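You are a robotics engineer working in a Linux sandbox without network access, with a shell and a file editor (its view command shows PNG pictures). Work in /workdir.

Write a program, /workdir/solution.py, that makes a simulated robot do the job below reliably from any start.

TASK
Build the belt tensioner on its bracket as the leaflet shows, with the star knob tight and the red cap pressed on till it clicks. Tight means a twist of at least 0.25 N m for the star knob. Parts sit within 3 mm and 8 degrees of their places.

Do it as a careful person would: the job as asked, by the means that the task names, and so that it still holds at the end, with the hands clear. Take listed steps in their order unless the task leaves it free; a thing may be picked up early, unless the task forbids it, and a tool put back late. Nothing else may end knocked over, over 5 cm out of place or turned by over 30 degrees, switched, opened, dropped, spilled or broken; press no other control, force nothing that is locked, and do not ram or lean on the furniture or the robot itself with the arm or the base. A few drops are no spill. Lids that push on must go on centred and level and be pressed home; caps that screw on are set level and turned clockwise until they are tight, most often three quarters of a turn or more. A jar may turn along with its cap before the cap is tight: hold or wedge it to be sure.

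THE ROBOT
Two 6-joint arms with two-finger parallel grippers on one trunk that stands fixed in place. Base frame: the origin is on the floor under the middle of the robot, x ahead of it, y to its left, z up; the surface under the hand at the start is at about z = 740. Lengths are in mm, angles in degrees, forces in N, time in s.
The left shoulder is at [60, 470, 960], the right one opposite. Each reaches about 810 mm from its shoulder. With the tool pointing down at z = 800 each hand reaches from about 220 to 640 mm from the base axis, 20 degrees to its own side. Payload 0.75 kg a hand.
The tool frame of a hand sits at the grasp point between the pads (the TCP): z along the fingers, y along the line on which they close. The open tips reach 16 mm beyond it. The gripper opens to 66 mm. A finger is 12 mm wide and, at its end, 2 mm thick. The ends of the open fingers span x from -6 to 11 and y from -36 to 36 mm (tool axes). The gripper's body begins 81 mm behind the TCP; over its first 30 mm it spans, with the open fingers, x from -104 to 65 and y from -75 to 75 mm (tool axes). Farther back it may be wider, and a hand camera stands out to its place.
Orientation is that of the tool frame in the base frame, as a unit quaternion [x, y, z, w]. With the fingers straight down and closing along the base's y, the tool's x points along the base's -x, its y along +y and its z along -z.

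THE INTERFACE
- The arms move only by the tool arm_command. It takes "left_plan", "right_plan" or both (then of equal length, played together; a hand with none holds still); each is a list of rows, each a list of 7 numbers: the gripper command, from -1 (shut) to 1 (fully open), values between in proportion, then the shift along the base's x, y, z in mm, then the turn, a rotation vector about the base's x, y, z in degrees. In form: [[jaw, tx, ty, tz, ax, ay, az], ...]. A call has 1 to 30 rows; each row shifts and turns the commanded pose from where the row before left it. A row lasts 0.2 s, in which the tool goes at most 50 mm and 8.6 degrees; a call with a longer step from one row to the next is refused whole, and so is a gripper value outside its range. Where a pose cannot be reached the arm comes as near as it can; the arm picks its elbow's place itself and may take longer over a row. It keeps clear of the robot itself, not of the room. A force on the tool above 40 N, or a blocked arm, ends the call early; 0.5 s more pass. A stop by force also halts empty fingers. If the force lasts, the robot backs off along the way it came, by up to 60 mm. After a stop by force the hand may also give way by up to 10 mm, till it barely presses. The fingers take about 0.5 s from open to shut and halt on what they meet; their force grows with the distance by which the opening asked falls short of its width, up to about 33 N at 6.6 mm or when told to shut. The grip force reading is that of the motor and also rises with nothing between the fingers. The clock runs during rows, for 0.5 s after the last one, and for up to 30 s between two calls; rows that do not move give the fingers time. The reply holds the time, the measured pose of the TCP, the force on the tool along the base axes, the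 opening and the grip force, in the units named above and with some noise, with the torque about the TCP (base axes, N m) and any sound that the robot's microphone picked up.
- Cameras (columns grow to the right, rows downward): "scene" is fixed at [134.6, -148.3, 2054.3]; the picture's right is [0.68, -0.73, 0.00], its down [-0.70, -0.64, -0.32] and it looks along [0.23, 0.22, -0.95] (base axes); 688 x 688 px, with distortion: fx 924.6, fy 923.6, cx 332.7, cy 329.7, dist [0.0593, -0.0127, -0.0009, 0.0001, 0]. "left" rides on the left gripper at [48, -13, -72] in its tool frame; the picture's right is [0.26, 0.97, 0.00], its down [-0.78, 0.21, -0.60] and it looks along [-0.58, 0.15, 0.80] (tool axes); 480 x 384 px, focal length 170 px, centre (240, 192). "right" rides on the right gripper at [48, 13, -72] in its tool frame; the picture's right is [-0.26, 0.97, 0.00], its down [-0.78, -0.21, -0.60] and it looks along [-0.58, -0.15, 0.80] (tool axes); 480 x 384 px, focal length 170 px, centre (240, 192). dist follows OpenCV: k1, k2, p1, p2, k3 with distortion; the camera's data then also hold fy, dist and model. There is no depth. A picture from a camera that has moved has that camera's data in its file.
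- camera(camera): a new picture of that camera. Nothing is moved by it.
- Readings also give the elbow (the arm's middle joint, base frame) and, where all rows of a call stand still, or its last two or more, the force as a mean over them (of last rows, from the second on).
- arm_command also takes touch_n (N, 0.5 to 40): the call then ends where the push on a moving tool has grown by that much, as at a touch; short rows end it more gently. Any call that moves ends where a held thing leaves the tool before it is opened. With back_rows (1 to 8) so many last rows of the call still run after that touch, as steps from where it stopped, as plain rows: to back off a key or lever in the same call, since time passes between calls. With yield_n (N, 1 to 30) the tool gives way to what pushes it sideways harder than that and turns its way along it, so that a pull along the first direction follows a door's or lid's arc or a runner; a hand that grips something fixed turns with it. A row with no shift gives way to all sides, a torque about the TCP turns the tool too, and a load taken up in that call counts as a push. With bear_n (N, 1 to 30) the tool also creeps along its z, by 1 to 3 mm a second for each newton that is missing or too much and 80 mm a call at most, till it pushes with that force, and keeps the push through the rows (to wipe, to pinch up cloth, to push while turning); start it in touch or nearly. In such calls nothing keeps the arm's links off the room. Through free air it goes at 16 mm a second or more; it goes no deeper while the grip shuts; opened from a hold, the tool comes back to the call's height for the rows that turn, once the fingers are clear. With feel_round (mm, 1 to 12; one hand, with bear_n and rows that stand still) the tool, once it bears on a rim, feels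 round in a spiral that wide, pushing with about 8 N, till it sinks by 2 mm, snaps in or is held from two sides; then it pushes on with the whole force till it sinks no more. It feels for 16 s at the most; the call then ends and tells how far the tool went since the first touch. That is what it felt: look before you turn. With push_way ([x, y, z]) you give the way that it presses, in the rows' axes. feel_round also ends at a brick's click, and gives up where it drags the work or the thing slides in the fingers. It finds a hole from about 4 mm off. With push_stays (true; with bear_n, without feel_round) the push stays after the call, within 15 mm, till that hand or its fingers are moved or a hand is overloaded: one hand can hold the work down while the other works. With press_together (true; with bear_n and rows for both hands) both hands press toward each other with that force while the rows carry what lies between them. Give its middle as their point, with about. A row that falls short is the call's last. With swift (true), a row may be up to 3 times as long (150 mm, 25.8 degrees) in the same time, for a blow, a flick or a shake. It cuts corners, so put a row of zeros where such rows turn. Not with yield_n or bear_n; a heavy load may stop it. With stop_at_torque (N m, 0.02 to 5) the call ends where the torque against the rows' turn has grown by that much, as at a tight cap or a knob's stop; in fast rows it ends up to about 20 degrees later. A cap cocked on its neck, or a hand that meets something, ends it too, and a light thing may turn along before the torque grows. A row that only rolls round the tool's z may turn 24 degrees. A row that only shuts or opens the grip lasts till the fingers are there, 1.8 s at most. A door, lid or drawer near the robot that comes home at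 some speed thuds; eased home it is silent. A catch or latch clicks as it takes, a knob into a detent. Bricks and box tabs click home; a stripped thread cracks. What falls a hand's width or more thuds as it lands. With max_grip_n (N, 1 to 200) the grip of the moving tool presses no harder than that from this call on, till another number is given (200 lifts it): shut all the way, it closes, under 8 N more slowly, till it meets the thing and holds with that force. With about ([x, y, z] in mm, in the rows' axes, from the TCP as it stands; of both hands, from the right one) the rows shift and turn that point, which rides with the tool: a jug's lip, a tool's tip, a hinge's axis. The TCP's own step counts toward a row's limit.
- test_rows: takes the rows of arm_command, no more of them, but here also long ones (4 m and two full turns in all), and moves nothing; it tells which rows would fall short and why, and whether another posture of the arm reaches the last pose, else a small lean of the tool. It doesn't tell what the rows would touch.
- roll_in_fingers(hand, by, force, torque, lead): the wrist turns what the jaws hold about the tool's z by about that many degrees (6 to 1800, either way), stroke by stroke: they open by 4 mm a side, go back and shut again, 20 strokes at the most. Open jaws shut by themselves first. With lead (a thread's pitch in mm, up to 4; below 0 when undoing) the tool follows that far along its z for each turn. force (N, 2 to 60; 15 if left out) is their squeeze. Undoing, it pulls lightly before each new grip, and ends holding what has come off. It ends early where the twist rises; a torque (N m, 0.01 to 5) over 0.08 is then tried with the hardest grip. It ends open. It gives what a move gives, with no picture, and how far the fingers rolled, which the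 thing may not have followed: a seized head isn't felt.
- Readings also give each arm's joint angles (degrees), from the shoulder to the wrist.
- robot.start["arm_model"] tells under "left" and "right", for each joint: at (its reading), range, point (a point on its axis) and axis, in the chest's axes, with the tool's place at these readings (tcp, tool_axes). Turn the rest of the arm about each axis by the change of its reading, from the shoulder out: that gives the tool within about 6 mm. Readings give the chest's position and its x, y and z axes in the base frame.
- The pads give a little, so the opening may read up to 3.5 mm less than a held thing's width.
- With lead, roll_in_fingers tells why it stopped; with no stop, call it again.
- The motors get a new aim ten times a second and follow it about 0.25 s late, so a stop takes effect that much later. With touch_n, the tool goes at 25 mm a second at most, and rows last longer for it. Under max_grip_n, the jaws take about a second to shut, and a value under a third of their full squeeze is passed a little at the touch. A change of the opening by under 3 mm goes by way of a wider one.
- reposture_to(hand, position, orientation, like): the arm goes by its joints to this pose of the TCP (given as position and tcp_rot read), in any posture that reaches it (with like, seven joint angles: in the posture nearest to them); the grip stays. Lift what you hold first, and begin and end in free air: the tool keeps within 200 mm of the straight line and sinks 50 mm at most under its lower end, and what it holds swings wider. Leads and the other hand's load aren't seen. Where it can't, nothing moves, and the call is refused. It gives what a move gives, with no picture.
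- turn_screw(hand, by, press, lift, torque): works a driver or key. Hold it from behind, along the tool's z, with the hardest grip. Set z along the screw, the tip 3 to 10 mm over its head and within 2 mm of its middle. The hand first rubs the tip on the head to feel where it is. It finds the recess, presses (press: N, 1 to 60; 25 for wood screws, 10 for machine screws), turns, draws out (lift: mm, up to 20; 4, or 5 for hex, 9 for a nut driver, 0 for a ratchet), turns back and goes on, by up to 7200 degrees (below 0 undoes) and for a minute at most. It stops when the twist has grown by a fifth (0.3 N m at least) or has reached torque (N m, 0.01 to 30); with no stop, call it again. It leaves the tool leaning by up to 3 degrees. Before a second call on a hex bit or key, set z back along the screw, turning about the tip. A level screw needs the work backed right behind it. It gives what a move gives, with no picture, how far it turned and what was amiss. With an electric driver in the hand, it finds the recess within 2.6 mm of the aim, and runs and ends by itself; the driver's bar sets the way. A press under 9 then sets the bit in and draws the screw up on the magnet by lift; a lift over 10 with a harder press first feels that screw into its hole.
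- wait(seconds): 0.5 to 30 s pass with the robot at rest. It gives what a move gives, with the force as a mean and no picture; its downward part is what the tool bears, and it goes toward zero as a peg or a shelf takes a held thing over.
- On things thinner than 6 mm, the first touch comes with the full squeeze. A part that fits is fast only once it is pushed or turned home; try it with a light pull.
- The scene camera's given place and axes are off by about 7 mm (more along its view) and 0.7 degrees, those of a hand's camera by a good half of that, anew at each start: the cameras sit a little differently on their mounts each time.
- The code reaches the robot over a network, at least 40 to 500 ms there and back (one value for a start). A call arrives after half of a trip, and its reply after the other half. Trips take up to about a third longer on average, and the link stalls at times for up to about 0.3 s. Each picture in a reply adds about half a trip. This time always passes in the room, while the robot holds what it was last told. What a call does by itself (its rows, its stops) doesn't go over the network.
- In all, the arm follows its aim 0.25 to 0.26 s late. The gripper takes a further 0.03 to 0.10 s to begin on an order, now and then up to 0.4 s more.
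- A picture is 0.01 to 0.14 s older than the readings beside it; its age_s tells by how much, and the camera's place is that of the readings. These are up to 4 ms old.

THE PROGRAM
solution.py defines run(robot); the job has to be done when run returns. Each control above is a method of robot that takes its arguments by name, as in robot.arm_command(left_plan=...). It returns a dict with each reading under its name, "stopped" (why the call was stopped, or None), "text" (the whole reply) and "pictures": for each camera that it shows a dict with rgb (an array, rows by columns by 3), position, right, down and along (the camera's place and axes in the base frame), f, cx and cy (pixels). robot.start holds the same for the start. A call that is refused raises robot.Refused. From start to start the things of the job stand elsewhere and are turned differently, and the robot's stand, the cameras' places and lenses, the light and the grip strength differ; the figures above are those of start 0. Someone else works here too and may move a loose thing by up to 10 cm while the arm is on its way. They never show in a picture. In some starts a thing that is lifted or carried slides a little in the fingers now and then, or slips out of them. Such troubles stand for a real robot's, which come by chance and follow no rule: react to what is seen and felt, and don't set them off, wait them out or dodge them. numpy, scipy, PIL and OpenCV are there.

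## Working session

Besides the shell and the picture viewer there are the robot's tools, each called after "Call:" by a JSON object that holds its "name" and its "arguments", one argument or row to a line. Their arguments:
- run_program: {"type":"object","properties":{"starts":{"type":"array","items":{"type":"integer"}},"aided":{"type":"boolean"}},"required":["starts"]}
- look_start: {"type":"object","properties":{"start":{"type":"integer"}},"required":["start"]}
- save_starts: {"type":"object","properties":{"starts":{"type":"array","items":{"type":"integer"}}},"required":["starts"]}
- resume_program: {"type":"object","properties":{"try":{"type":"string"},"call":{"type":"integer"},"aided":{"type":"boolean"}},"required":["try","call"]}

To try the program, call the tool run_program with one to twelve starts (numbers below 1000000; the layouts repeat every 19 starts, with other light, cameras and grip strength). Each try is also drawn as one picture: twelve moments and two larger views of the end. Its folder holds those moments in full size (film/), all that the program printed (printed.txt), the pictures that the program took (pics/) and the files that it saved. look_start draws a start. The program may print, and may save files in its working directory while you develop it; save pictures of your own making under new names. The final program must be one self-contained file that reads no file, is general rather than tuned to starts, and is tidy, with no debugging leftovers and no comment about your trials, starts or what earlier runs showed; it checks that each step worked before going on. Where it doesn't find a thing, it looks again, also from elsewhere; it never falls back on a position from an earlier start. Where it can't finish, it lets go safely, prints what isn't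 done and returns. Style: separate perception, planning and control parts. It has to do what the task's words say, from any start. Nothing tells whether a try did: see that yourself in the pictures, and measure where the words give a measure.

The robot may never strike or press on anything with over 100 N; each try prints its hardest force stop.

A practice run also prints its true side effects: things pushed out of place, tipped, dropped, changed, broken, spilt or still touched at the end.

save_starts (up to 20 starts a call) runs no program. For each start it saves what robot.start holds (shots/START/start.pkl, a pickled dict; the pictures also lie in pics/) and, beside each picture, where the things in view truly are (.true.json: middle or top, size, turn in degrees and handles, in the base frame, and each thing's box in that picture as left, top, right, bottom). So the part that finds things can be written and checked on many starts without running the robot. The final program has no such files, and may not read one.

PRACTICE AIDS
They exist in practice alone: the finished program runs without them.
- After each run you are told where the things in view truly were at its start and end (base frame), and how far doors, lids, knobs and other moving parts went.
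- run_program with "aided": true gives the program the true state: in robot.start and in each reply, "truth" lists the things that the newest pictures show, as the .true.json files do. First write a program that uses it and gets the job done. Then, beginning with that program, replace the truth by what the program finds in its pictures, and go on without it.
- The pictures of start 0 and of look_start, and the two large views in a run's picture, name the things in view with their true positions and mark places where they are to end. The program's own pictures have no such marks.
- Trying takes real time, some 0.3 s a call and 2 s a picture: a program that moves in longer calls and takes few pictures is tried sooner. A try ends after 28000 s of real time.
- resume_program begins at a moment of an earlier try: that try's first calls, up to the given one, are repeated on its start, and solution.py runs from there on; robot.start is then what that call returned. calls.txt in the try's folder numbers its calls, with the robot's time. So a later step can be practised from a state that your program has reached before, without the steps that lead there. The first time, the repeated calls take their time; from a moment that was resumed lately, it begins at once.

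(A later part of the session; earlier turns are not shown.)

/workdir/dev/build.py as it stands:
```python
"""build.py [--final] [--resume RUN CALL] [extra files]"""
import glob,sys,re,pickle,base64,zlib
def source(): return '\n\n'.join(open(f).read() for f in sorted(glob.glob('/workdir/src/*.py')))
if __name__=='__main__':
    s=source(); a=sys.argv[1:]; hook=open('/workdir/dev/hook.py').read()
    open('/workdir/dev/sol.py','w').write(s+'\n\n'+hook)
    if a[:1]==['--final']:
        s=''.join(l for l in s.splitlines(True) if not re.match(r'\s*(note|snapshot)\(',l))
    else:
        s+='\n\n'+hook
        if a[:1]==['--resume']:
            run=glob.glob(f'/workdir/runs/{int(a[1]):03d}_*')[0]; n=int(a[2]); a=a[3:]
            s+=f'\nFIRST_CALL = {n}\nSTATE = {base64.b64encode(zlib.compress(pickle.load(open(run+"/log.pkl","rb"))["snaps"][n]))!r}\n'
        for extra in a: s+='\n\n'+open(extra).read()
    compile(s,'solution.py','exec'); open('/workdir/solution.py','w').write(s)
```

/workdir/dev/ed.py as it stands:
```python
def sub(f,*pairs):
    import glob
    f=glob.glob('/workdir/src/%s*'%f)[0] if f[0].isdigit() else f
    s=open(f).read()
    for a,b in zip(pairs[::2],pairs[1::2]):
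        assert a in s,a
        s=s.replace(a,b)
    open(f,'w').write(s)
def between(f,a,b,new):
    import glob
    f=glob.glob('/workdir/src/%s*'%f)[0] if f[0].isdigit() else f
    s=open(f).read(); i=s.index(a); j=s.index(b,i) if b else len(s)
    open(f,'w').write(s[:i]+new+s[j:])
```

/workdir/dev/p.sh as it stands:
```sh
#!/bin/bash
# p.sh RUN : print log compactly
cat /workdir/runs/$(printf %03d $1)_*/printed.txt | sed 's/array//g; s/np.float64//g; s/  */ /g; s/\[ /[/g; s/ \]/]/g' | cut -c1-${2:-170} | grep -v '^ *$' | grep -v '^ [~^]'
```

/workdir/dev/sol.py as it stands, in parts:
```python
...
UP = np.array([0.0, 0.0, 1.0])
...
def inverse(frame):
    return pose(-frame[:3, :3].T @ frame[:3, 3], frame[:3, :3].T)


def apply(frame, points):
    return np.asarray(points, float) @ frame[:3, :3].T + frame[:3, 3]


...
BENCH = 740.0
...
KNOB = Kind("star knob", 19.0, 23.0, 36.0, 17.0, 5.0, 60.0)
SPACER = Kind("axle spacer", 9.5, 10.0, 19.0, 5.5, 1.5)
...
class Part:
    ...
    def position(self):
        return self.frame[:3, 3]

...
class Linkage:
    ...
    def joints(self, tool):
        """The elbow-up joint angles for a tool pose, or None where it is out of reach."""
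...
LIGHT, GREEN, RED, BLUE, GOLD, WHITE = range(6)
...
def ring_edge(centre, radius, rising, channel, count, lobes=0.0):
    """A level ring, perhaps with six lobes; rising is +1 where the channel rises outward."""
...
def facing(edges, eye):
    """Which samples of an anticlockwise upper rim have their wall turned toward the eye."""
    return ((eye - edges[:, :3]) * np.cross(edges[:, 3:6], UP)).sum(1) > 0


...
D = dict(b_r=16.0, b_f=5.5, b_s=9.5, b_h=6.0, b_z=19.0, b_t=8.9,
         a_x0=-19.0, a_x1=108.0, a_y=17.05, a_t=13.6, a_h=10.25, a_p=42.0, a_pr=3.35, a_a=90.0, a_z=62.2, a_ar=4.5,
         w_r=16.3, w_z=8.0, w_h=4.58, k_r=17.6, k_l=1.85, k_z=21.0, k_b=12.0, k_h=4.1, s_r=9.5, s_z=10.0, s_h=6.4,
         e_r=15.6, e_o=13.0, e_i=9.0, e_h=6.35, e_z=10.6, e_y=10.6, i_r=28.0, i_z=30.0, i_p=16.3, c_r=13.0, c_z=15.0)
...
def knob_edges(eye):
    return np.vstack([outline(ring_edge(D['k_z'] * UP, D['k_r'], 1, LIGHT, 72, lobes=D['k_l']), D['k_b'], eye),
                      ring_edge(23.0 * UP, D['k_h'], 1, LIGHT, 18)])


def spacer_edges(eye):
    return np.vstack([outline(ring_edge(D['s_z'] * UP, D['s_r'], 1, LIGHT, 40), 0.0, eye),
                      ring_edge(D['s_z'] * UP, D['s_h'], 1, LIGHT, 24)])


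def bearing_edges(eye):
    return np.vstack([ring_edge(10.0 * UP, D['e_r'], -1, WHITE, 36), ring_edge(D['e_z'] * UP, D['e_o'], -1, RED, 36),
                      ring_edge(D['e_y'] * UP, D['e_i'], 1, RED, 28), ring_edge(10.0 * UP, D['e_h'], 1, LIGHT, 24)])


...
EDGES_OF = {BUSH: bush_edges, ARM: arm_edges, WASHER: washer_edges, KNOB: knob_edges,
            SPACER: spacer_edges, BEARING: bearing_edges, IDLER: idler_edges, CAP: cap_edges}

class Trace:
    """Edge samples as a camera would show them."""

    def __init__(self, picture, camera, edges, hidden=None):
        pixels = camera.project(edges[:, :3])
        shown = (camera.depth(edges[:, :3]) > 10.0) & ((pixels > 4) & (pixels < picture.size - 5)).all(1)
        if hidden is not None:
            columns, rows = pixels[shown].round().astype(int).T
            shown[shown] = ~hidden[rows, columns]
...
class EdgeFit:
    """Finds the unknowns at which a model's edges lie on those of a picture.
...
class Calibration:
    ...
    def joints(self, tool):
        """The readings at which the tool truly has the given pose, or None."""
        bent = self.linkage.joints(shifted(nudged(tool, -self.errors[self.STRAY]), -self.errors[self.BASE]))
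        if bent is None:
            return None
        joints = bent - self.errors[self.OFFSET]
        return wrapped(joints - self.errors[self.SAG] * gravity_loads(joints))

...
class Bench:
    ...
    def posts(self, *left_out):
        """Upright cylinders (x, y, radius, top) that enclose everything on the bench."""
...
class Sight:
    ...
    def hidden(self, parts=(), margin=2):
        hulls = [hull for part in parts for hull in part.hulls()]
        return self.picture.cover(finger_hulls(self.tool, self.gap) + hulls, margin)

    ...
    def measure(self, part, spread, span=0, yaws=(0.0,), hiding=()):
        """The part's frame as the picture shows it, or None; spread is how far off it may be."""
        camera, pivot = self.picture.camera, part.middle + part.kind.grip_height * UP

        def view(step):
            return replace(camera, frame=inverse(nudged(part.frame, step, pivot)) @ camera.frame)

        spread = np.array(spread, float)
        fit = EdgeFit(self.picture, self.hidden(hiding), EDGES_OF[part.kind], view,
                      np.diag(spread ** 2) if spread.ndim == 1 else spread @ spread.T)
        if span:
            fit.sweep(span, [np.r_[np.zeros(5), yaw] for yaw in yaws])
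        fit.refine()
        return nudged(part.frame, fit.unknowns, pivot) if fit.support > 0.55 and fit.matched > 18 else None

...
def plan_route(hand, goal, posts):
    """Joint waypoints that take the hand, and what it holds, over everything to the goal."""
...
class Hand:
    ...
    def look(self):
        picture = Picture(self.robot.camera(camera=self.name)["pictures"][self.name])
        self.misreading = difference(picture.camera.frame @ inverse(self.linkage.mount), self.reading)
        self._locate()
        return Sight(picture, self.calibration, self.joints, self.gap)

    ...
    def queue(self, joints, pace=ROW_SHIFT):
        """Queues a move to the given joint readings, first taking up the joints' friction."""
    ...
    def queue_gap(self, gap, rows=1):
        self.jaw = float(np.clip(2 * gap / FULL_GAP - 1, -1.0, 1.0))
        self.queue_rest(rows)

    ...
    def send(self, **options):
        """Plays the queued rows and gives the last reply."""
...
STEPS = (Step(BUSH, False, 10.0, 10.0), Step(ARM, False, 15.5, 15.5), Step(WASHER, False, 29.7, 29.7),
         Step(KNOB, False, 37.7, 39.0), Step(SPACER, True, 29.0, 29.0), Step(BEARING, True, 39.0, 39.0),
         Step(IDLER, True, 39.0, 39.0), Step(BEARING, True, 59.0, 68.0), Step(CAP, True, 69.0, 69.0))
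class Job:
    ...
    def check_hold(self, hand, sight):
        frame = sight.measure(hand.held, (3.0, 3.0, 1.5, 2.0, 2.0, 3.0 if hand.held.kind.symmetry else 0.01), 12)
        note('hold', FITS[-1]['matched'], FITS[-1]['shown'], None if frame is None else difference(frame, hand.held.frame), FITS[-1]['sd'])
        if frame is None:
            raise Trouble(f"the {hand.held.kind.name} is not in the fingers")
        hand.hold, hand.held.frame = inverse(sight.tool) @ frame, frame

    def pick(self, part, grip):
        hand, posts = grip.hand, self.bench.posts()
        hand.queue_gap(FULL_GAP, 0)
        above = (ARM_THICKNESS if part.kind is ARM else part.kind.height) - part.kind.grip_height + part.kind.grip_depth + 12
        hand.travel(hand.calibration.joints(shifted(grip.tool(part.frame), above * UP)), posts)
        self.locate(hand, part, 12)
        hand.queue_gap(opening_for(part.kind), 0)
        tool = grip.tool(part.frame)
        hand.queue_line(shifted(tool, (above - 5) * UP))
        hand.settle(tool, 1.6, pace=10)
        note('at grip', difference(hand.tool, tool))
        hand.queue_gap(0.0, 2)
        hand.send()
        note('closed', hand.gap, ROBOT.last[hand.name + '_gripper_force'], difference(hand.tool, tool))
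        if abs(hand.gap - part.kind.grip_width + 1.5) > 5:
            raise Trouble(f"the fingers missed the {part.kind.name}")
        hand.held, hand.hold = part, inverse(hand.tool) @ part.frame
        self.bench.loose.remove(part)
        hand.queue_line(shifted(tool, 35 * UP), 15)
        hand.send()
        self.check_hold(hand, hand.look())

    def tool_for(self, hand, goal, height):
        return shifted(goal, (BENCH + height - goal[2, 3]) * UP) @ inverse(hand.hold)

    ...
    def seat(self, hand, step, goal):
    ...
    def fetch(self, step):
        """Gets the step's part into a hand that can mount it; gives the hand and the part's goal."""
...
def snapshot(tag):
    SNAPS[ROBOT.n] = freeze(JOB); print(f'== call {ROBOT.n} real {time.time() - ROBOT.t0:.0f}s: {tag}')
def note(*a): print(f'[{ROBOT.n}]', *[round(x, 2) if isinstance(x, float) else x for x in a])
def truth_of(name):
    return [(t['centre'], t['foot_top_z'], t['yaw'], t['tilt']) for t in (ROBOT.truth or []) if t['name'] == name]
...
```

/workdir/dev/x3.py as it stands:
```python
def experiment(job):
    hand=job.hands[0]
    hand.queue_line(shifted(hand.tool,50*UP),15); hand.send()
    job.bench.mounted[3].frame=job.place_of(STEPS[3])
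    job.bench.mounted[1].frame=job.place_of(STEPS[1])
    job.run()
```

View /workdir/view/a.png

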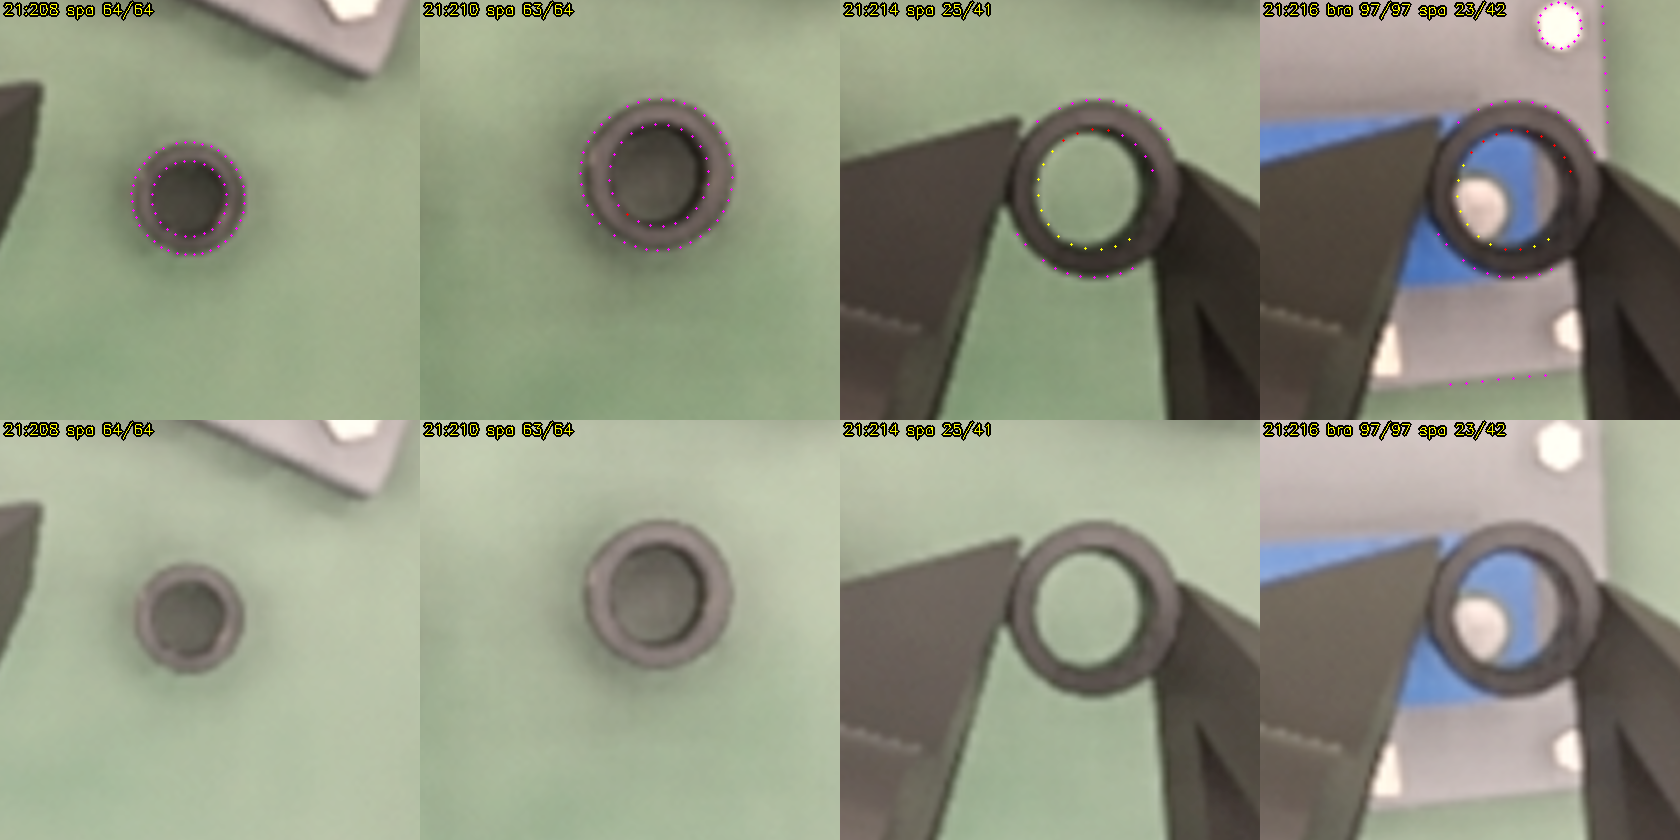

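```bash
cd /workdir && cat dev/util.py | head -40; cat > dev/an8.py <<'EOF'
import sys,glob; sys.path.insert(0,'/workdir/dev')
from util import *
run=int(sys.argv[1]); a,b=int(sys.argv[2]),int(sys.argv[3]); h=sys.argv[4] if len(sys.argv)>4 else 'left'
L=pickle.load(open(glob.glob(f'runs/{run:03d}_*')[0]+'/log.pkl','rb'))
for n,name,k,o,H in L['log']:
    if a<=n<=b and name=='arm_command' and h+'_plan' in k:
        j=np.delete(o[h+'_joint angles'],2)
        print(n,len(k[h+'_plan']),o['time_s'],'j',j,'cmd-j',H[h]['command']-j,'drag',H[h]['drag'],'p',o[h+'_position'])
EOF
python3 dev/an8.py 21 207 216; python3 dev/an8.py 13 120 141
```

```text
import numpy as np, cv2, pickle, json
def proj(p,P):
    P=np.asarray(P,float)-p['position']
    x=P@p['right'];y=P@p['down'];z=P@p['along']; x=x/z;y=y/z
    if 'dist' in p:
        k1,k2,p1,p2,k3=p['dist']; r=x*x+y*y; g=1+k1*r+k2*r*r+k3*r**3
        x,y=x*g+2*p1*x*y+p2*(r+2*x*x),y*g+p1*(r+2*y*y)+2*p2*x*y
    return np.stack([p['f']*x+p['cx'],p.get('fy',p['f'])*y+p['cy']],-1)
def ortho(p,z,x0,x1,y0,y1,s=1):
    X,Y=np.meshgrid(np.arange(x1,x0,-s),np.arange(y1,y0,-s),indexing='ij')
    uv=proj(p,np.stack([X,Y,X*0+z],-1)).astype(np.float32)
    return cv2.remap(p['rgb'],uv[...,0],uv[...,1],cv2.INTER_CUBIC)
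def truth(i):
    T={}
    for j in ([i,19] if i%19==0 else [i]):
      for c in ['scene','left','right']:
        for t in json.load(open(f'/workdir/shots/{j%19 if j!=19 else 19}/pics/000_{c}.true.json'))['things']:
            T[(t['name'],tuple(t['centre']))]=t
    return list(T.values())
def grid(ims,n):
    ims=list(ims)
    while len(ims)%n: ims.append(np.zeros_like(ims[0]))
    return np.vstack([np.hstack(ims[i:i+n]) for i in range(0,len(ims),n)])
207 30 497.1 j [  59.7   57.3   48.7  -27.3   65.8 -106.4] cmd-j [ 0.19988898 -1.83803425  1.20344459 -0.13506439 -0.7599417   0.06641068] drag [ 1.  1. -1. -1. -1. -1.] p [437.9, -12.2, 810.9]
209 8 500.2 j [  59.    55.5   59.8  -27.7   52.3 -114.2] cmd-j [-0.1117297  -1.52320799  0.55544537  0.15235456 -0.45079221 -0.22438944] drag [-1.  1. -1. -1. -1. -1.] p [433.1, -8.7, 773.9]
211 5 502.9 j [  59.    58.1   58.2  -27.9   51.6 -113.5] cmd-j [-0.20691556 -1.73219919  1.06961967 -0.05562367 -0.81610372  0.1254838 ] drag [-1.  1. -1. -1. -1.  1.] p [434.5, -10.6, 755.9]
212 2 504.3 j [  58.8   58.1   58.2  -28.    50.8 -113.5] cmd-j [-0.00691556 -1.73219919  1.06961967  0.04437633 -0.01610372  0.1254838 ] drag [-1.  1. -1. -1. -1.  1.] p [436.6, -12.2, 756.2]
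213 6 506.4 j [  58.8   54.3   59.5  -26.9   54.5 -115.3] cmd-j [ 0.15163615 -3.65287419  1.2514581   0.24821525  0.10568277 -0.3506395 ] drag [-0.20724148 -1.          0.99168834  1.          1.         -1.        ] p [433.6, -5.6, 786.2]
215 9 509.6 j [  49.7   51.5   50.7  -17.    55.1 -146.1] cmd-j [ 0.07750483 -1.57324323  0.38716177  0.38159696 -0.48730413 -0.46918906] drag [-1.  1. -1.  1. -1. -1.] p [512.6, 10.1, 859.8]
120 29 214.2 j [-1.4 34.9 91.9 25.5 70.5 40.2] cmd-j [-0.06658979 -0.30104134 -0.78433643  0.10844208 -0.40551003  0.28032719] drag [-1.  1. -1.  1. -1.  1.] p [473.8, 399.3, 815.8]
122 30 221.8 j [ 23.2  19.4 115.5 -41.5  46.4 -75.1] cmd-j [-0.22221172  7.69908768 -3.22536036  0.38460478 -5.5179074  -0.99355079] drag [ 1.  1. -1. -1. -1. -1.] p [456.0, 404.2, 837.7]
123 2 223.1 j [ 23.2  27.3 113.4 -41.7  40.6 -74.8] cmd-j [-0.22221172 -0.20091232 -1.12536036  0.58460478  0.2820926  -1.29355079] drag [ 1.  1. -1. -1. -1. -1.] p [462.7, 391.5, 788.0]
125 5 225.5 j [ 22.9  30.8 112.8 -43.6  38.9 -72.4] cmd-j [-0.330722   -0.27485178 -0.95127474  0.539818    0.19269917 -0.56055052] drag [-1.  1. -1. -1. -1.  1.] p [463.8, 393.3, 766.7]
126 2 227.5 j [ 22.9  31.  112.6 -44.   38.9 -71.7] cmd-j [-0.330722   -0.47485178 -0.75127474  0.939818    0.19269917 -1.26055052] drag [-1.  1. -1. -1. -1.  1.] p [466.0, 393.3, 766.9]
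127 6 229.5 j [ 22.9  25.4 112.7 -39.4  42.9 -77.2] cmd-j [-0.1582544  -1.89747743 -0.3340614   1.00504158  0.49094969 -1.60295175] drag [-0.13766201 -1.         -0.25625917  1.          1.         -1.        ] p [464.5, 392.4, 803.1]
129 13 233.6 j [  46.6   45.2   68.8  -25.5   52.8 -119.3] cmd-j [-0.38258967 -0.44236507 -1.09629479  0.32557071 -0.19117637 -0.67429474] drag [ 1.  1. -1.  1. -1. -1.] p [509.0, 94.9, 827.1]
131 3 235.6 j [  46.    46.5   68.4  -25.5   51.6 -118.7] cmd-j [-0.25515594 -0.29360554 -1.30891839 -0.09682987  0.44747144 -0.23951528] drag [-1.          1.         -1.          0.18769118 -1.          0.9899605 ] p [514.0, 96.9, 816.7]
133 3 237.6 j [  46.    46.7   68.3  -25.7   51.1 -118.3] cmd-j [-0.1048217  -0.26323455 -0.90506702 -0.10815285  0.61505    -0.31357747] drag [-0.24832882  1.         -0.59735776 -0.21869915 -1.          1.        ] p [515.4, 96.0, 815.8]
134 2 238.9 j [  46.    46.7   68.9  -26.2   50.9 -117.7] cmd-j [ 0.05054164 -1.20553117 -0.73010912  0.2177987   0.56430187 -0.63421139] drag [ 0.52848792  0.0553531   0.43391181 -0.55340771 -1.          1.        ] p [514.8, 98.1, 813.3]
135 2 240.1 j [  46.3   46.9   69.2  -26.7   50.4 -117.6] cmd-j [-0.05576387 -0.38949314 -0.85464108  0.52664609  0.84367624 -0.39126494] drag [ 1.          1.          0.6657874  -0.92100888 -1.          1.        ] p [512.5, 96.1, 810.2]
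136 4 241.8 j [  46.4   47.    69.1  -27.    50.5 -117.2] cmd-j [-0.16096009  0.28142892 -0.45787347  0.46352305 -0.11775672 -0.23339071] drag [ 0.97401894  1.          1.         -1.         -1.          1.        ] p [512.8, 96.0, 809.9]
137 16 245.9 j [  46.4   47.    69.   -27.1   50.5 -116.9] cmd-j [-0.20338778 -0.56593548 -0.45429316  0.52674762 -0.1761009  -0.48145112] drag [ 0.31006488 -0.03071253  0.32296806 -0.86601469 -0.71522856  0.67993767] p [512.8, 95.9, 809.9]
138 16 249.9 j [  46.5   47.1   68.9  -27.2   50.8 -116.5] cmd-j [-0.32369485 -1.10674778 -0.32939722  0.59142247 -0.54333087 -0.82767381] drag [-0.03517317 -0.54449608  0.02003431 -0.7986081  -0.57403078  0.51941577] p [512.8, 95.8, 809.9]
139 16 254.0 j [  46.4   47.1   69.   -27.    50.6 -116.6] cmd-j [-0.24353058 -1.50717425 -0.19827105  0.35415022 -0.41440568 -0.67062681] drag [-0.38068303 -1.          0.35903176 -0.73093637 -0.43374595  0.35857953] p [512.8, 95.9, 809.9]
140 16 258.1 j [  46.4   47.    69.3  -27.2   50.3 -116.6] cmd-j [-0.26363815 -1.40793356 -0.28128465  0.51733434 -0.18432596 -0.61459842] drag [-0.72630026 -1.          0.69790758 -0.66293696 -0.29410419  0.19734463] p [512.9, 96.0, 809.8]
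141 16 262.1 j [  46.4   47.    69.1  -27.1   50.4 -116.5] cmd-j [-0.27271373 -1.40342602  0.13255076  0.3742148  -0.36381012 -0.64516364] drag [-1.         -1.          1.         -0.59454559 -0.1552713   0.03560027] p [513.0, 95.9, 809.7]
```

```bash
cd /workdir && python3 - <<'EOF'
import sys; sys.path.insert(0,'dev')
from ed import *
sub('45',"""def bearing_edges(eye):""","""def see_through(radius, top, eye):
    \"\"\"The bright opening of a dark part's bore, once the part is off the bench.\"\"\"
    edges = ring_edge(top * UP, radius, -1, LIGHT, 24)
    edges[~facing(edges, eye), 2] = 0.0
    sight = eye - edges[:, :3]
    crossing = edges[:, :3] + sight * (top - 2 * edges[:, 2:3]) / sight[:, 2:]
    return edges[np.linalg.norm(crossing[:, :2], axis=1) < radius]


def lifted_knob_edges(eye):
    return np.vstack([knob_edges(eye)[:72], see_through(D['k_h'], KNOB.height, eye)])


def lifted_spacer_edges(eye):
    return np.vstack([spacer_edges(eye)[:40], see_through(D['s_h'], SPACER.height, eye)])


def bearing_edges(eye):""",
"""class Trace:""","""LIFTED_EDGES_OF = {**EDGES_OF, KNOB: lifted_knob_edges, SPACER: lifted_spacer_edges}


class Trace:""")
sub('55',"fit = EdgeFit(self.picture, self.hidden(hiding), EDGES_OF[part.kind], view,","models = LIFTED_EDGES_OF if part.position[2] > BENCH + 15 else EDGES_OF\n        fit = EdgeFit(self.picture, self.hidden(hiding), models[part.kind], view,")
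sub('80',"""        hand.queue_gap(0.0, 2)
        hand.send()
""","""        hold = inverse(hand.tool) @ part.frame
        hand.queue_gap(0.0, 2)
        hand.send()
""","hand.held, hand.hold = part, inverse(hand.tool) @ part.frame","hand.held, hand.hold = part, hold")
EOF
python3 dev/build.py --resume 16 205 dev/x3.py
```

```text
(no output)
```

Call:
{"name": "resume_program", "arguments": {
  "try": "016_start10",
  "call": 205,
  "aided": true
}}

```text
start 10: the program ran to its end; ended at 668 s after 92 calls; force stops 0; side effects: tn bearing1 is still touched; picture: runs/022_start10/film.png
truly, at the start (base frame, mm): flanged bush middle [637.0, 107.0, 750.0], turned 45.0 degrees; tensioner arm middle [576.0, 263.0, 771.0], turned -52.0 degrees; clamp washer middle [376.0, 118.0, 744.0], turned 156.0 degrees; axle spacer middle [444.0, -13.0, 745.0], turned -83.0 degrees; sealed bearing middle [349.0, -54.0, 745.0], turned -8.0 degrees; flanged idler middle [597.0, -97.0, 755.0], turned 65.0 degrees; sealed bearing middle [446.0, -105.0, 745.0], turned -38.0 degrees; star knob middle [469.0, 398.0, 752.0], turned -66.0 degrees; retaining cap middle [433.0, 41.0, 747.0], turned 54.0 degrees
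truly, at the end (base frame, mm): tensioner arm middle [520.0, 51.0, 787.0], turned -91.0 degrees; clamp washer middle [520.0, 95.0, 774.0], turned 144.0 degrees; sealed bearing middle [519.0, 5.0, 785.0], turned 10.0 degrees; flanged idler middle [519.0, 6.0, 795.0], turned 83.0 degrees; sealed bearing middle [115.0, -91.0, 755.0], turned -172.0 degrees; star knob middle [520.0, 95.0, 789.0], turned 111.0 degrees; retaining cap middle [433.0, 41.0, 747.0], turned 54.0 degrees; leaflet middle [828.0, -81.0, 873.0], turned -96.0 degrees
```

```bash
cd /workdir && dev/p.sh 22 200
```

```text
== call 206 real 3s: axle spacer
[206] plan axle spacer left 27 324 [521.88 3.12 769.] 0.24
[208] locate axle spacer 62 64 (([445.53, -14.66, 739.81]), ([-0.8 , -1.35, -0.19, -0.05, 0. , 0.])) [([444.0, -13.0, 745.0], [740.0, 750.0], -83.0, 0)]
[208] plan axle spacer left 32 324 [521.88 3.12 769.] 0.26
[210] locate axle spacer 62 64 (([445.63, -14.4 , 739.42]), ([0.1 , 0.27, -0.38, -0.06, -0.05, -0.])) [([444.0, -13.0, 745.0], [740.0, 750.0], -83.0, 0)]
[211] at grip [-0.52 1.03 -0.13 0.64 -0.02 -0.]
[212] closed 17.4 33.3 [0.37 0.41 -0.02 0.46 -0.36 -0.19]
[214] hold 44 44 [-0.04 0.83 -0.66 -0.41 -0.7 0.] [0.09 0.1 0.55 0.93 0.77 0.01]
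[216] bracket True 93 93 [0.08 0.15 0.13 0.01 -0. -0.01]
[216] hold 44 44 [0.05 -0.15 -0.4 -0.86 -0.86 -0.] [0.07 0.11 0.56 0.99 0.69 0.01]
[216] arm 35 35 [0.01 0.21 0.01 0. -0. -0.75]
[218] bracket True 93 94 [0.2 0.06 -0.08 0.01 -0.03 -0.02]
[218] hold 44 44 [-0.01 0.06 -0.03 0.08 0.16 -0.] [0.07 0.11 0.55 1. 0.71 0.01]
[218] arm 40 40 [0.17 0.11 0. -0. -0. -0.16]
[218] off [0.57 -0.34 58.27 -0.29 0.06 -0.1]
== call 218 real 39s: aligned
[219] down 50.27 [-0.61 -2.31 51.83 -0.1 0.27 -0.29] [0.3, 0.9, 3.0]
[220] down 48.83 [-0.27 -0.32 45.85 0.03 0.15 -0.39] [7.8, -10.0, 0.3]
[221] down 37.85 [-0.1 -0.66 38.73 -0.33 0.19 -0.39] [0.3, -0.6, 2.8]
[222] down 24.73 [-0.15 -0.59 25.41 -0.36 0.3 -0.29] [0.6, 0.7, 2.7]
[223] down 11.41 [-0.28 -0.48 11.6 -0.44 0.32 -0.46] [0.1, -0.6, 2.0]
[224] down -2.4 [0.19 -0.24 -0.14 -0.31 0.07 -0.2] [-1.3, 0.8, 4.0]
== call 224 real 67s: down
[227] seated 33 56 [0.2 -0.05 2.1 0.1 -0.17 -0.] [([519.0, 5.0, 775.0], [770.0, 780.0], -99.0, 0)]
== call 227 real 79s: sealed bearing
[227] plan sealed bearing left 27 156 [520.6 3.45 779.] 0.12
[229] locate sealed bearing 120 124 (([350.58, -55.86, 738.87]), ([-0.67, -2.11, -1.13, 0. , -0.01, 0.])) [([349.0, -54.0, 745.0], [740.0, 750.0], -8.0, 0), ([446.0, -105.0, 745.0], [740.0, 750.0], -3
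[229] plan sealed bearing left 27 108 [520.6 3.45 779.] 0.12
[232] locate sealed bearing 120 124 (([350.73, -55.67, 738.87]), ([0.15, 0.2 , -0. , -0.02, 0.01, 0.])) [([349.0, -54.0, 745.0], [740.0, 750.0], -8.0, 0), ([446.0, -105.0, 745.0], [740.0, 750.0], -38.
[235] at grip [1.24 0.58 -0.55 0.14 -0.04 0.07]
[236] closed 30.9 33.0 [1.44 0.98 -0.55 0.15 -0.02 0.14]
[238] hold 94 111 [1.7 -1.11 -0.45 -0.82 -0.5 0.] [0.13 0.09 0.3 1.27 1.43 0.01]
[240] bracket True 102 102 [-0.01 0.06 -0.1 0.02 -0.02 -0.03]
[240] hold 97 111 [0.09 -0.17 0.15 -1.1 -0.08 -0.] [0.12 0.11 0.3 1.31 1.43 0.01]
[240] arm 13 13 None
[242] bracket True 106 106 [-0.03 0.09 0.24 0.02 0.01 0.05]
[242] hold 101 111 [-0.09 0.06 0.05 -0.29 0.47 -0.] [0.11 0.1 0.28 1.31 1.39 0.01]
[242] arm 13 13 None
[242] off [-0.21 -2.02 46.54 -0.62 0.16 0.09]
== call 242 real 130s: aligned
[243] down 43.54 [0.6 -2. 44.98 -0.56 -0.14 0.25] [1.4, -1.3, 1.7]
[244] down 41.98 [-0.8 -0.79 43.2 -0.21 0.21 0.2] [1.1, 0.5, 0.1]
[245] down 40.2 [-1.23 -1.12 39.85 -0.51 0.07 -0.05] [-2.3, 1.1, 1.5]
[246] down 31.85 [0.04 -0.05 32.85 -0.51 0.08 -0.07] [-6.0, 5.6, 1.6]
[247] down 18.85 [0.09 -0.07 20.61 -0.2 0.18 0.] [0.2, -0.3, 2.0]
[248] down 6.61 [-0.14 -0.33 9.14 -0.25 0.06 -0.16] [-2.3, 2.4, 2.9]
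[249] down -4.5 [0.4 -0.59 0.85 -0.35 0.12 -0.2] [-2.5, 2.6, 6.8]
== call 249 real 158s: down
[252] seated 97 118 [-0.08 0.22 0.86 -1.44 -0.62 -0.] [([519.0, 5.0, 785.0], [780.0, 790.0], 10.0, 0), ([446.0, -105.0, 745.0], [740.0, 750.0], -38.0, 0)]
== call 252 real 170s: flanged idler
[252] plan flanged idler right 27 228 [520.6 3.45 779.] 0.37
[255] calibrate right True 1 [48.29 49.38 53.55 0. 57.07 -0.] [0.16 0.32 0.22 -0.22 -0.06 0.09] 116 117
[257] calibrate right True 2 [51.4 49.52 60.1 -13.78 47.49 -159.01] [-0.48 -0.29 0.82 0.47 -1.13 -0.66] 211 211
[260] calibrate right True 3 [46.36 39.51 62.93 5.12 60.3 156.85] [-0. 0.19 -0.47 0.4 0.65 -0.43] 166 166
[262] calibrate right True 4 [39.62 61.28 42.13 31.78 61.27 109.54] [0.04 0.22 -0.54 -0.56 0.46 0.39] 191 191
[262] [-0.66 0.19 -0.27 2.15 -2.86 2.83 0. -0.01 -0. 0. -0.28 0. 0.52 1.26 0.09 -0.52 0.1 -0.21 -0.49 0.31 0.08 -8.53 -3.73 0.22 -0.02 -0.12 0.08 -0.03 -0.01 -0.04]
[265] locate flanged idler 104 112 (([598.63, -98.71, 739.76]), ([0.57, -0.5 , -0.24, -0.03, -0. , 0.])) [([597.0, -97.0, 755.0], [740.0, 770.0], 65.0, 0)]
[265] plan flanged idler right 27 192 [520.6 3.45 779.] 0.12
[267] locate flanged idler 103 112 (([598.57, -98.9 , 739.54]), ([-0.05, -0.19, -0.22, -0.01, -0. , 0.])) [([597.0, -97.0, 755.0], [740.0, 770.0], 65.0, 0)]
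[270] at grip [-0.19 -0.18 -1.38 -0.09 -0. -0.28]
[271] closed 54.2 32.8 [-0.31 -0.09 -1.07 -0.1 -0.14 -0.16]
[273] hold 85 97 [-0.17 0.06 -0.04 0.37 -0.05 -0.] [0.06 0.06 0.14 0.69 0.61 0.01]
[275] bracket True 71 71 [-0.11 -0.1 -0.16 -0.05 0.01 0.02]
[275] hold 87 97 [-0.11 0.23 -0.01 0.55 0.34 0.] [0.06 0.07 0.13 0.72 0.66 0.01]
[275] arm 6 6 None
[277] bracket True 68 68 [0.02 0.14 0.05 0.04 -0. -0.02]
[277] hold 90 97 [-0.03 0.08 0. 0.22 0.06 0.] [0.06 0.07 0.13 0.69 0.63 0.01]
[277] arm 15 15 None
[277] off [1.21 1.05 48.43 0.5 -0.27 -0.04]
== call 277 real 269s: aligned
[278] down 45.43 [0.95 -0.55 47.34 0.32 -0.17 -0.43] [4.0, 4.5, 1.6]
[279] down 44.34 [0.65 -0.76 44.53 0.33 -0.17 -0.45] [4.3, 5.6, 0.5]
[280] down 36.53 [1.22 -1.7 34.47 0.15 -0.32 -0.54] [1.0, 1.6, 2.0]
[281] down 20.47 [-0.31 -1.8 16.46 -0.22 0.16 -0.18] [-1.7, -2.4, 1.5]
[282] down 2.46 [-0.02 -0.03 -0.35 -0.11 0.2 -0.21] [-2.1, -1.3, 2.3]
== call 282 real 289s: down
[285] seated 106 112 [0.16 0.3 0.25 -0.12 -0.21 0.] [([519.0, 6.0, 795.0], [780.0, 810.0], 83.0, 0)]
== call 285 real 300s: sealed bearing
[285] plan sealed bearing right 27 240 [520.6 3.45 799.] 0.21
[287] locate sealed bearing 123 124 (([447.28, -106.68, 739.64]), ([0.41, -2.3 , -0.36, 0.01, 0. , 0.])) [([519.0, 5.0, 785.0], [780.0, 790.0], 10.0, 0), ([446.0, -105.0, 745.0], [740.0, 750.0], -38.0
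[287] plan sealed bearing right 27 240 [520.6 3.45 799.] 0.22
[289] locate sealed bearing 124 124 (([447.1 , -106.78, 739.66]), ([-0.18, -0.1 , 0.02, 0.02, -0. , -0.])) [([519.0, 5.0, 785.0], [780.0, 790.0], 10.0, 0), ([446.0, -105.0, 745.0], [740.0, 750.0], -38
[292] at grip [-1.06 -0.19 -0.81 -0.6 0.1 0.09]
[293] closed 30.7 33.1 [-1.63 0.24 -0.61 -0.38 0.46 -0.1]
[295] hold 99 110 [0.04 0.23 -1.28 1.05 -0.8 -0.] [0.1 0.13 0.29 1.57 1.46 0.01]
[297] bracket True 147 147 [0.15 0.02 -0.16 -0.03 0.03 -0.01]
[297] hold 9 78 None [0.19 0.32 1.19 1.92 1.9 0.01]
Traceback (most recent call last):
 File "solution.py", line 1454, in run
 globals().get('experiment', Job.run)(JOB)
 File "solution.py", line 1470, in experiment
 job.run()
 File "solution.py", line 1405, in run
 self.seat(hand, step, goal)
 File "solution.py", line 1340, in seat
 self.take_aim(hand, step)
 File "solution.py", line 1308, in take_aim
 self.check_hold(hand, sight)
 File "solution.py", line 1243, in check_hold
 raise Trouble(f"the {hand.held.kind.name} is not in the fingers")
<run_path>.Trouble: the sealed bearing is not in the fingers
== call 297 real 335s: end
```

```bash
cd /workdir && tail -8 runs/022*/calls.txt; python3 -c "
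import pickle
L=pickle.load(open('runs/022_start10/log.pkl','rb'))
for l in L['log'][-4:]:
    print(l[0],l[1],l[3].get('text','')[:1500]); 
    if l[1]=='arm_command':
        import numpy as np; print(np.round(l[2]['right_plan'],1))
    else: print([ (t['name'],t['centre'],t['tilt']) for t in l[3]['truth'] if 'bear' in t['name']])
"; python3 dev/show.py 22 289 295 297 z=2 half=150 n=3
```

```text
290 657.5 s arm_command
291 658.8 s arm_command
292 660.1 s arm_command
293 661.5 s arm_command
294 663.6 s arm_command
295 663.9 s camera
296 667.3 s arm_command
297 667.6 s camera
294 arm_command time_s: 663.6
left_position: [353.5, 519.4, 1066.1]
left_tcp_rot: [0.943, -0.333, 0.006, 0.0]
left_force: [-0.5, -0.1, 0.4]
left_moment: [-0.01, -0.09, 0.02]
left_finger_gap: 65.9
left_gripper_force: 0.0
left_joint angles: [-9.8, -12.0, 0.0, 102.0, 0.4, 89.5, 131.3]
left_elbow: [54.7, 470.8, 1268.0]
right_position: [444.1, -109.8, 794.3]
right_tcp_rot: [0.958, 0.166, 0.232, 0.002]
right_force: [4.9, 5.4, -4.8]
right_moment: [0.12, -0.11, 0.12]
right_finger_gap: 30.7
right_gripper_force: 32.6
right_joint angles: [49.5, 36.3, 0.0, 94.1, -32.7, 32.7, -125.1]
right_elbow: [204.6, -296.2, 1167.5]
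right joints allow a turn about the tool's z of: [300.0, -50.0]
chest position: [0.1, 0.0, 960.1]
chest axes: [[1.0, 0.0, 0.0], [0.0, 1.0, 0.0], [0.0, 0.0, 1.0]]
[[-1.   1.9  1.2 10.   0.7 -0.6 -0.1]
 [-1.   0.1 -0.3  8.9  0.1 -0.1  0. ]
 [-1.  -0.1 -0.4  8.8  0.1 -0.1  0. ]
 [-1.  -0.1 -0.8 -0.5 -0.1  0.1 -0.1]
 [-1.   0.1 -0.3  8.9  0.1 -0.1  0. ]
 [-1.  -0.1 -0.4  8.8  0.1 -0.1  0. ]]
295 camera taken
[('sealed bearing', [519.0, 5.0, 785.0], 0), ('sealed bearing', [447.0, -102.0, 784.0], 1)]
296 arm_command time_s: 667.3
left_position: [353.5, 519.5, 1066.2]
left_tcp_rot: [0.943, -0.333, 0.006, 0.0]
left_force: [-0.1, 0.0, -0.4]
left_moment: [-0.03, -0.05, 0.02]
left_finger_gap: 65.9
left_gripper_force: 0.1
left_joint angles: [-9.8, -12.0, 0.0, 102.0, 0.4, 89.5, 131.3]
left_elbow: [54.7, 470.8, 1268.0]
right_position: [510.9, -4.0, 853.7]
right_tcp_rot: [0.934, 0.293, 0.203, -0.017]
right_force: [-7.9, -8.6, 1.5]
right_moment: [-0.16, 0.11, -0.05]
right_finger_gap: 0.2
right_gripper_force: 25.7
right_joint angles: [49.1, 55.0, 0.0, 43.9, -11.9, 60.4, -161.7]
right_elbow: [244.9, -256.5, 1084.0]
right joints allow a turn about the tool's z of: [330.0, -10.0]
chest position: [0.1, 0.0, 960.1]
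chest axes: [[1.0, 0.0, 0.0], [0.0, 1.0, 0.0], [0.0, 0.0, 1.0]]
[[ -1.   -0.5  -0.6  -0.7  -0.1   0.1   0. ]
 [ -1.   -1.1  -7.9  27.8  -0.3  -0.9  -1.2]
 [ -1.   -2.4  -9.1  27.1  -0.2  -0.9  -1.2]
 [ -1.    0.8   0.1 -11.8  -0.8   0.7  -0.1]
 [ -1.   25.3  30.2  19.3  -1.1   0.3   2.3]
 [ -1.   18.1  28.   19.1  -0.6   1.1   3.3]
 [ -1.   11.3  25.6  18.9  -0.1   1.6   4.5]
 [ -1.    4.7  22.7  18.8   0.4   1.7   5.8]
 [ -1.    0.8   1.1   0.5   0.3  -0.3   0.1]
 [ -1.    6.    8.3 -33.   -0.    0.    0.6]
 [ -1.    4.6   6.8 -33.7   0.    0.1   0.6]]
297 camera taken
[('sealed bearing', [519.0, 5.0, 785.0], 0), ('sealed bearing', [203.0, -80.0, 756.0], 90)]
```

View /workdir/view/a.png

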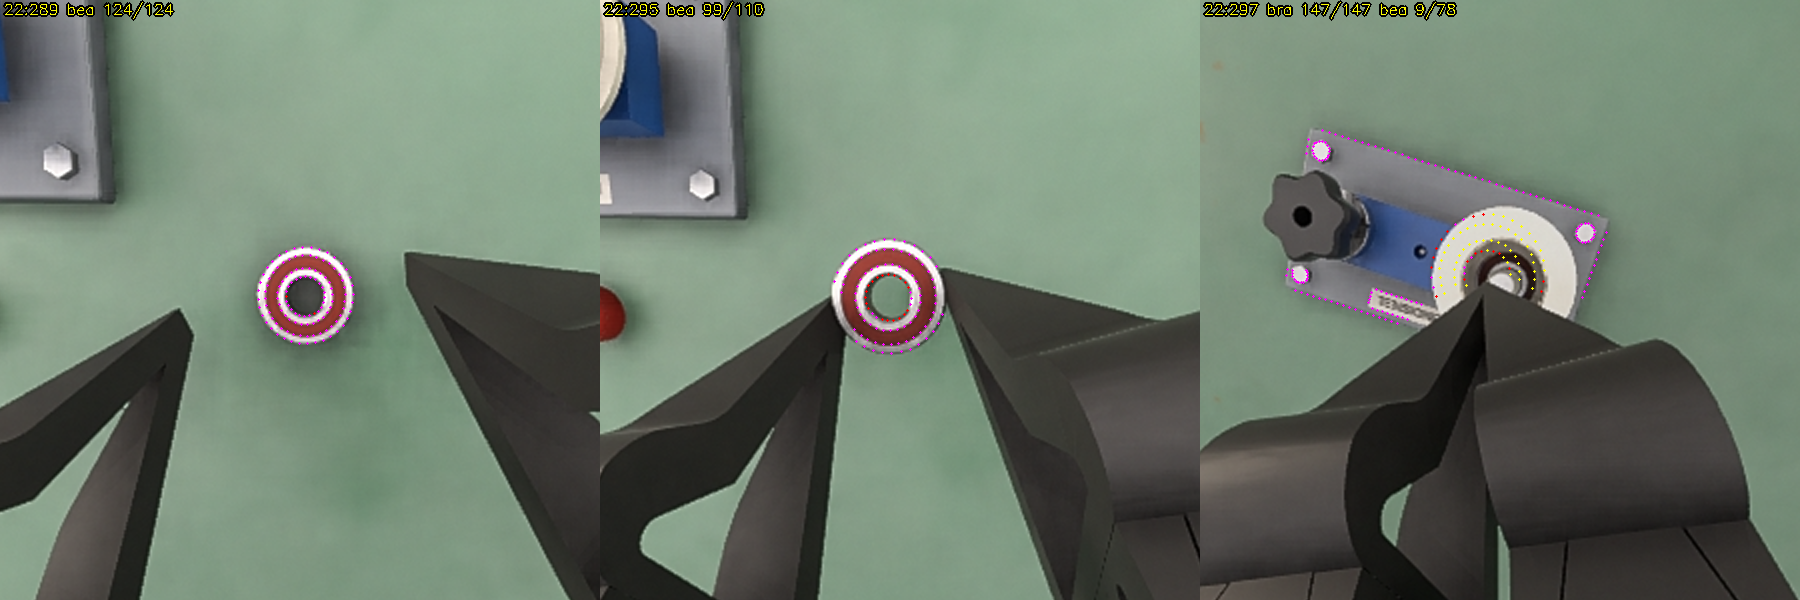

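View /workdir/runs/022_start10/film.png

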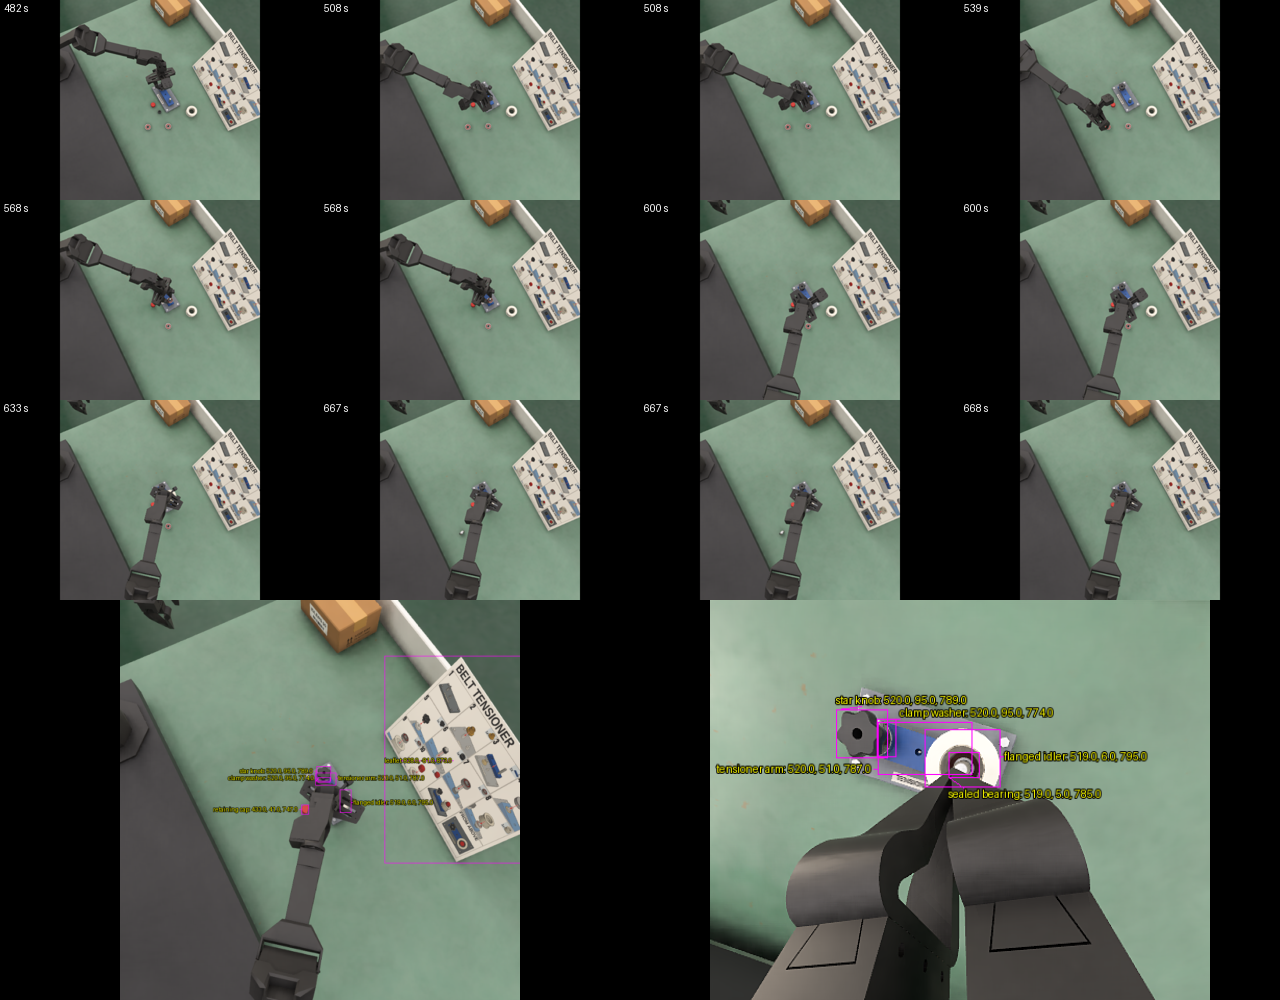

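```bash
cd /workdir && cat > dev/x3.py <<'EOF'
def experiment(job):
    step=STEPS[7]
    hand,goal=job.fetch(step)
    snapshot('held')
    start=hand.joints; h0=hand.hold
    route=plan_route(hand,hand.calibration.joints(job.tool_for(hand, goal, step.entry + 20)),job.bench.posts())
    for a,b,n in zip([start]+route,route,(2,4,1)):
        for j in np.linspace(a,b,n+1)[1:]:
            hand.queue(j); hand.send(); s=hand.look()
            note(hand.gap,hand.held.position,truth_of('sealed bearing'))
            job.check_hold(hand,s)
            note('in hand',apply(hand.hold,(0,0,5)))
    job.seat(hand,step,goal)
    job.run()
EOF
python3 dev/build.py --resume 22 285 dev/x3.py
```

```text
(no output)
```

Call:
{"name": "resume_program", "arguments": {
  "try": "022_start10",
  "call": 285,
  "aided": true
}}

```text
start 10: the program ran to its end; ended at 721 s after 55 calls; force stops 0; side effects: tn cap is still touched; picture: runs/023_start10/film.png
truly, at the start (base frame, mm): flanged bush middle [637.0, 107.0, 750.0], turned 45.0 degrees; tensioner arm middle [576.0, 263.0, 771.0], turned -52.0 degrees; clamp washer middle [376.0, 118.0, 744.0], turned 156.0 degrees; axle spacer middle [444.0, -13.0, 745.0], turned -83.0 degrees; sealed bearing middle [349.0, -54.0, 745.0], turned -8.0 degrees; flanged idler middle [597.0, -97.0, 755.0], turned 65.0 degrees; sealed bearing middle [446.0, -105.0, 745.0], turned -38.0 degrees; star knob middle [469.0, 398.0, 752.0], turned -66.0 degrees; retaining cap middle [433.0, 41.0, 747.0], turned 54.0 degrees
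truly, at the end (base frame, mm): tensioner arm middle [520.0, 51.0, 787.0], turned -91.0 degrees; clamp washer middle [520.0, 95.0, 774.0], turned 144.0 degrees; flanged idler middle [519.0, 6.0, 795.0], turned 83.0 degrees; sealed bearing middle [519.0, 5.0, 805.0], turned -25.0 degrees; star knob middle [520.0, 95.0, 789.0], turned 111.0 degrees; retaining cap middle [519.0, 5.0, 819.0], turned 55.0 degrees; leaflet middle [828.0, -81.0, 873.0], turned -96.0 degrees
```

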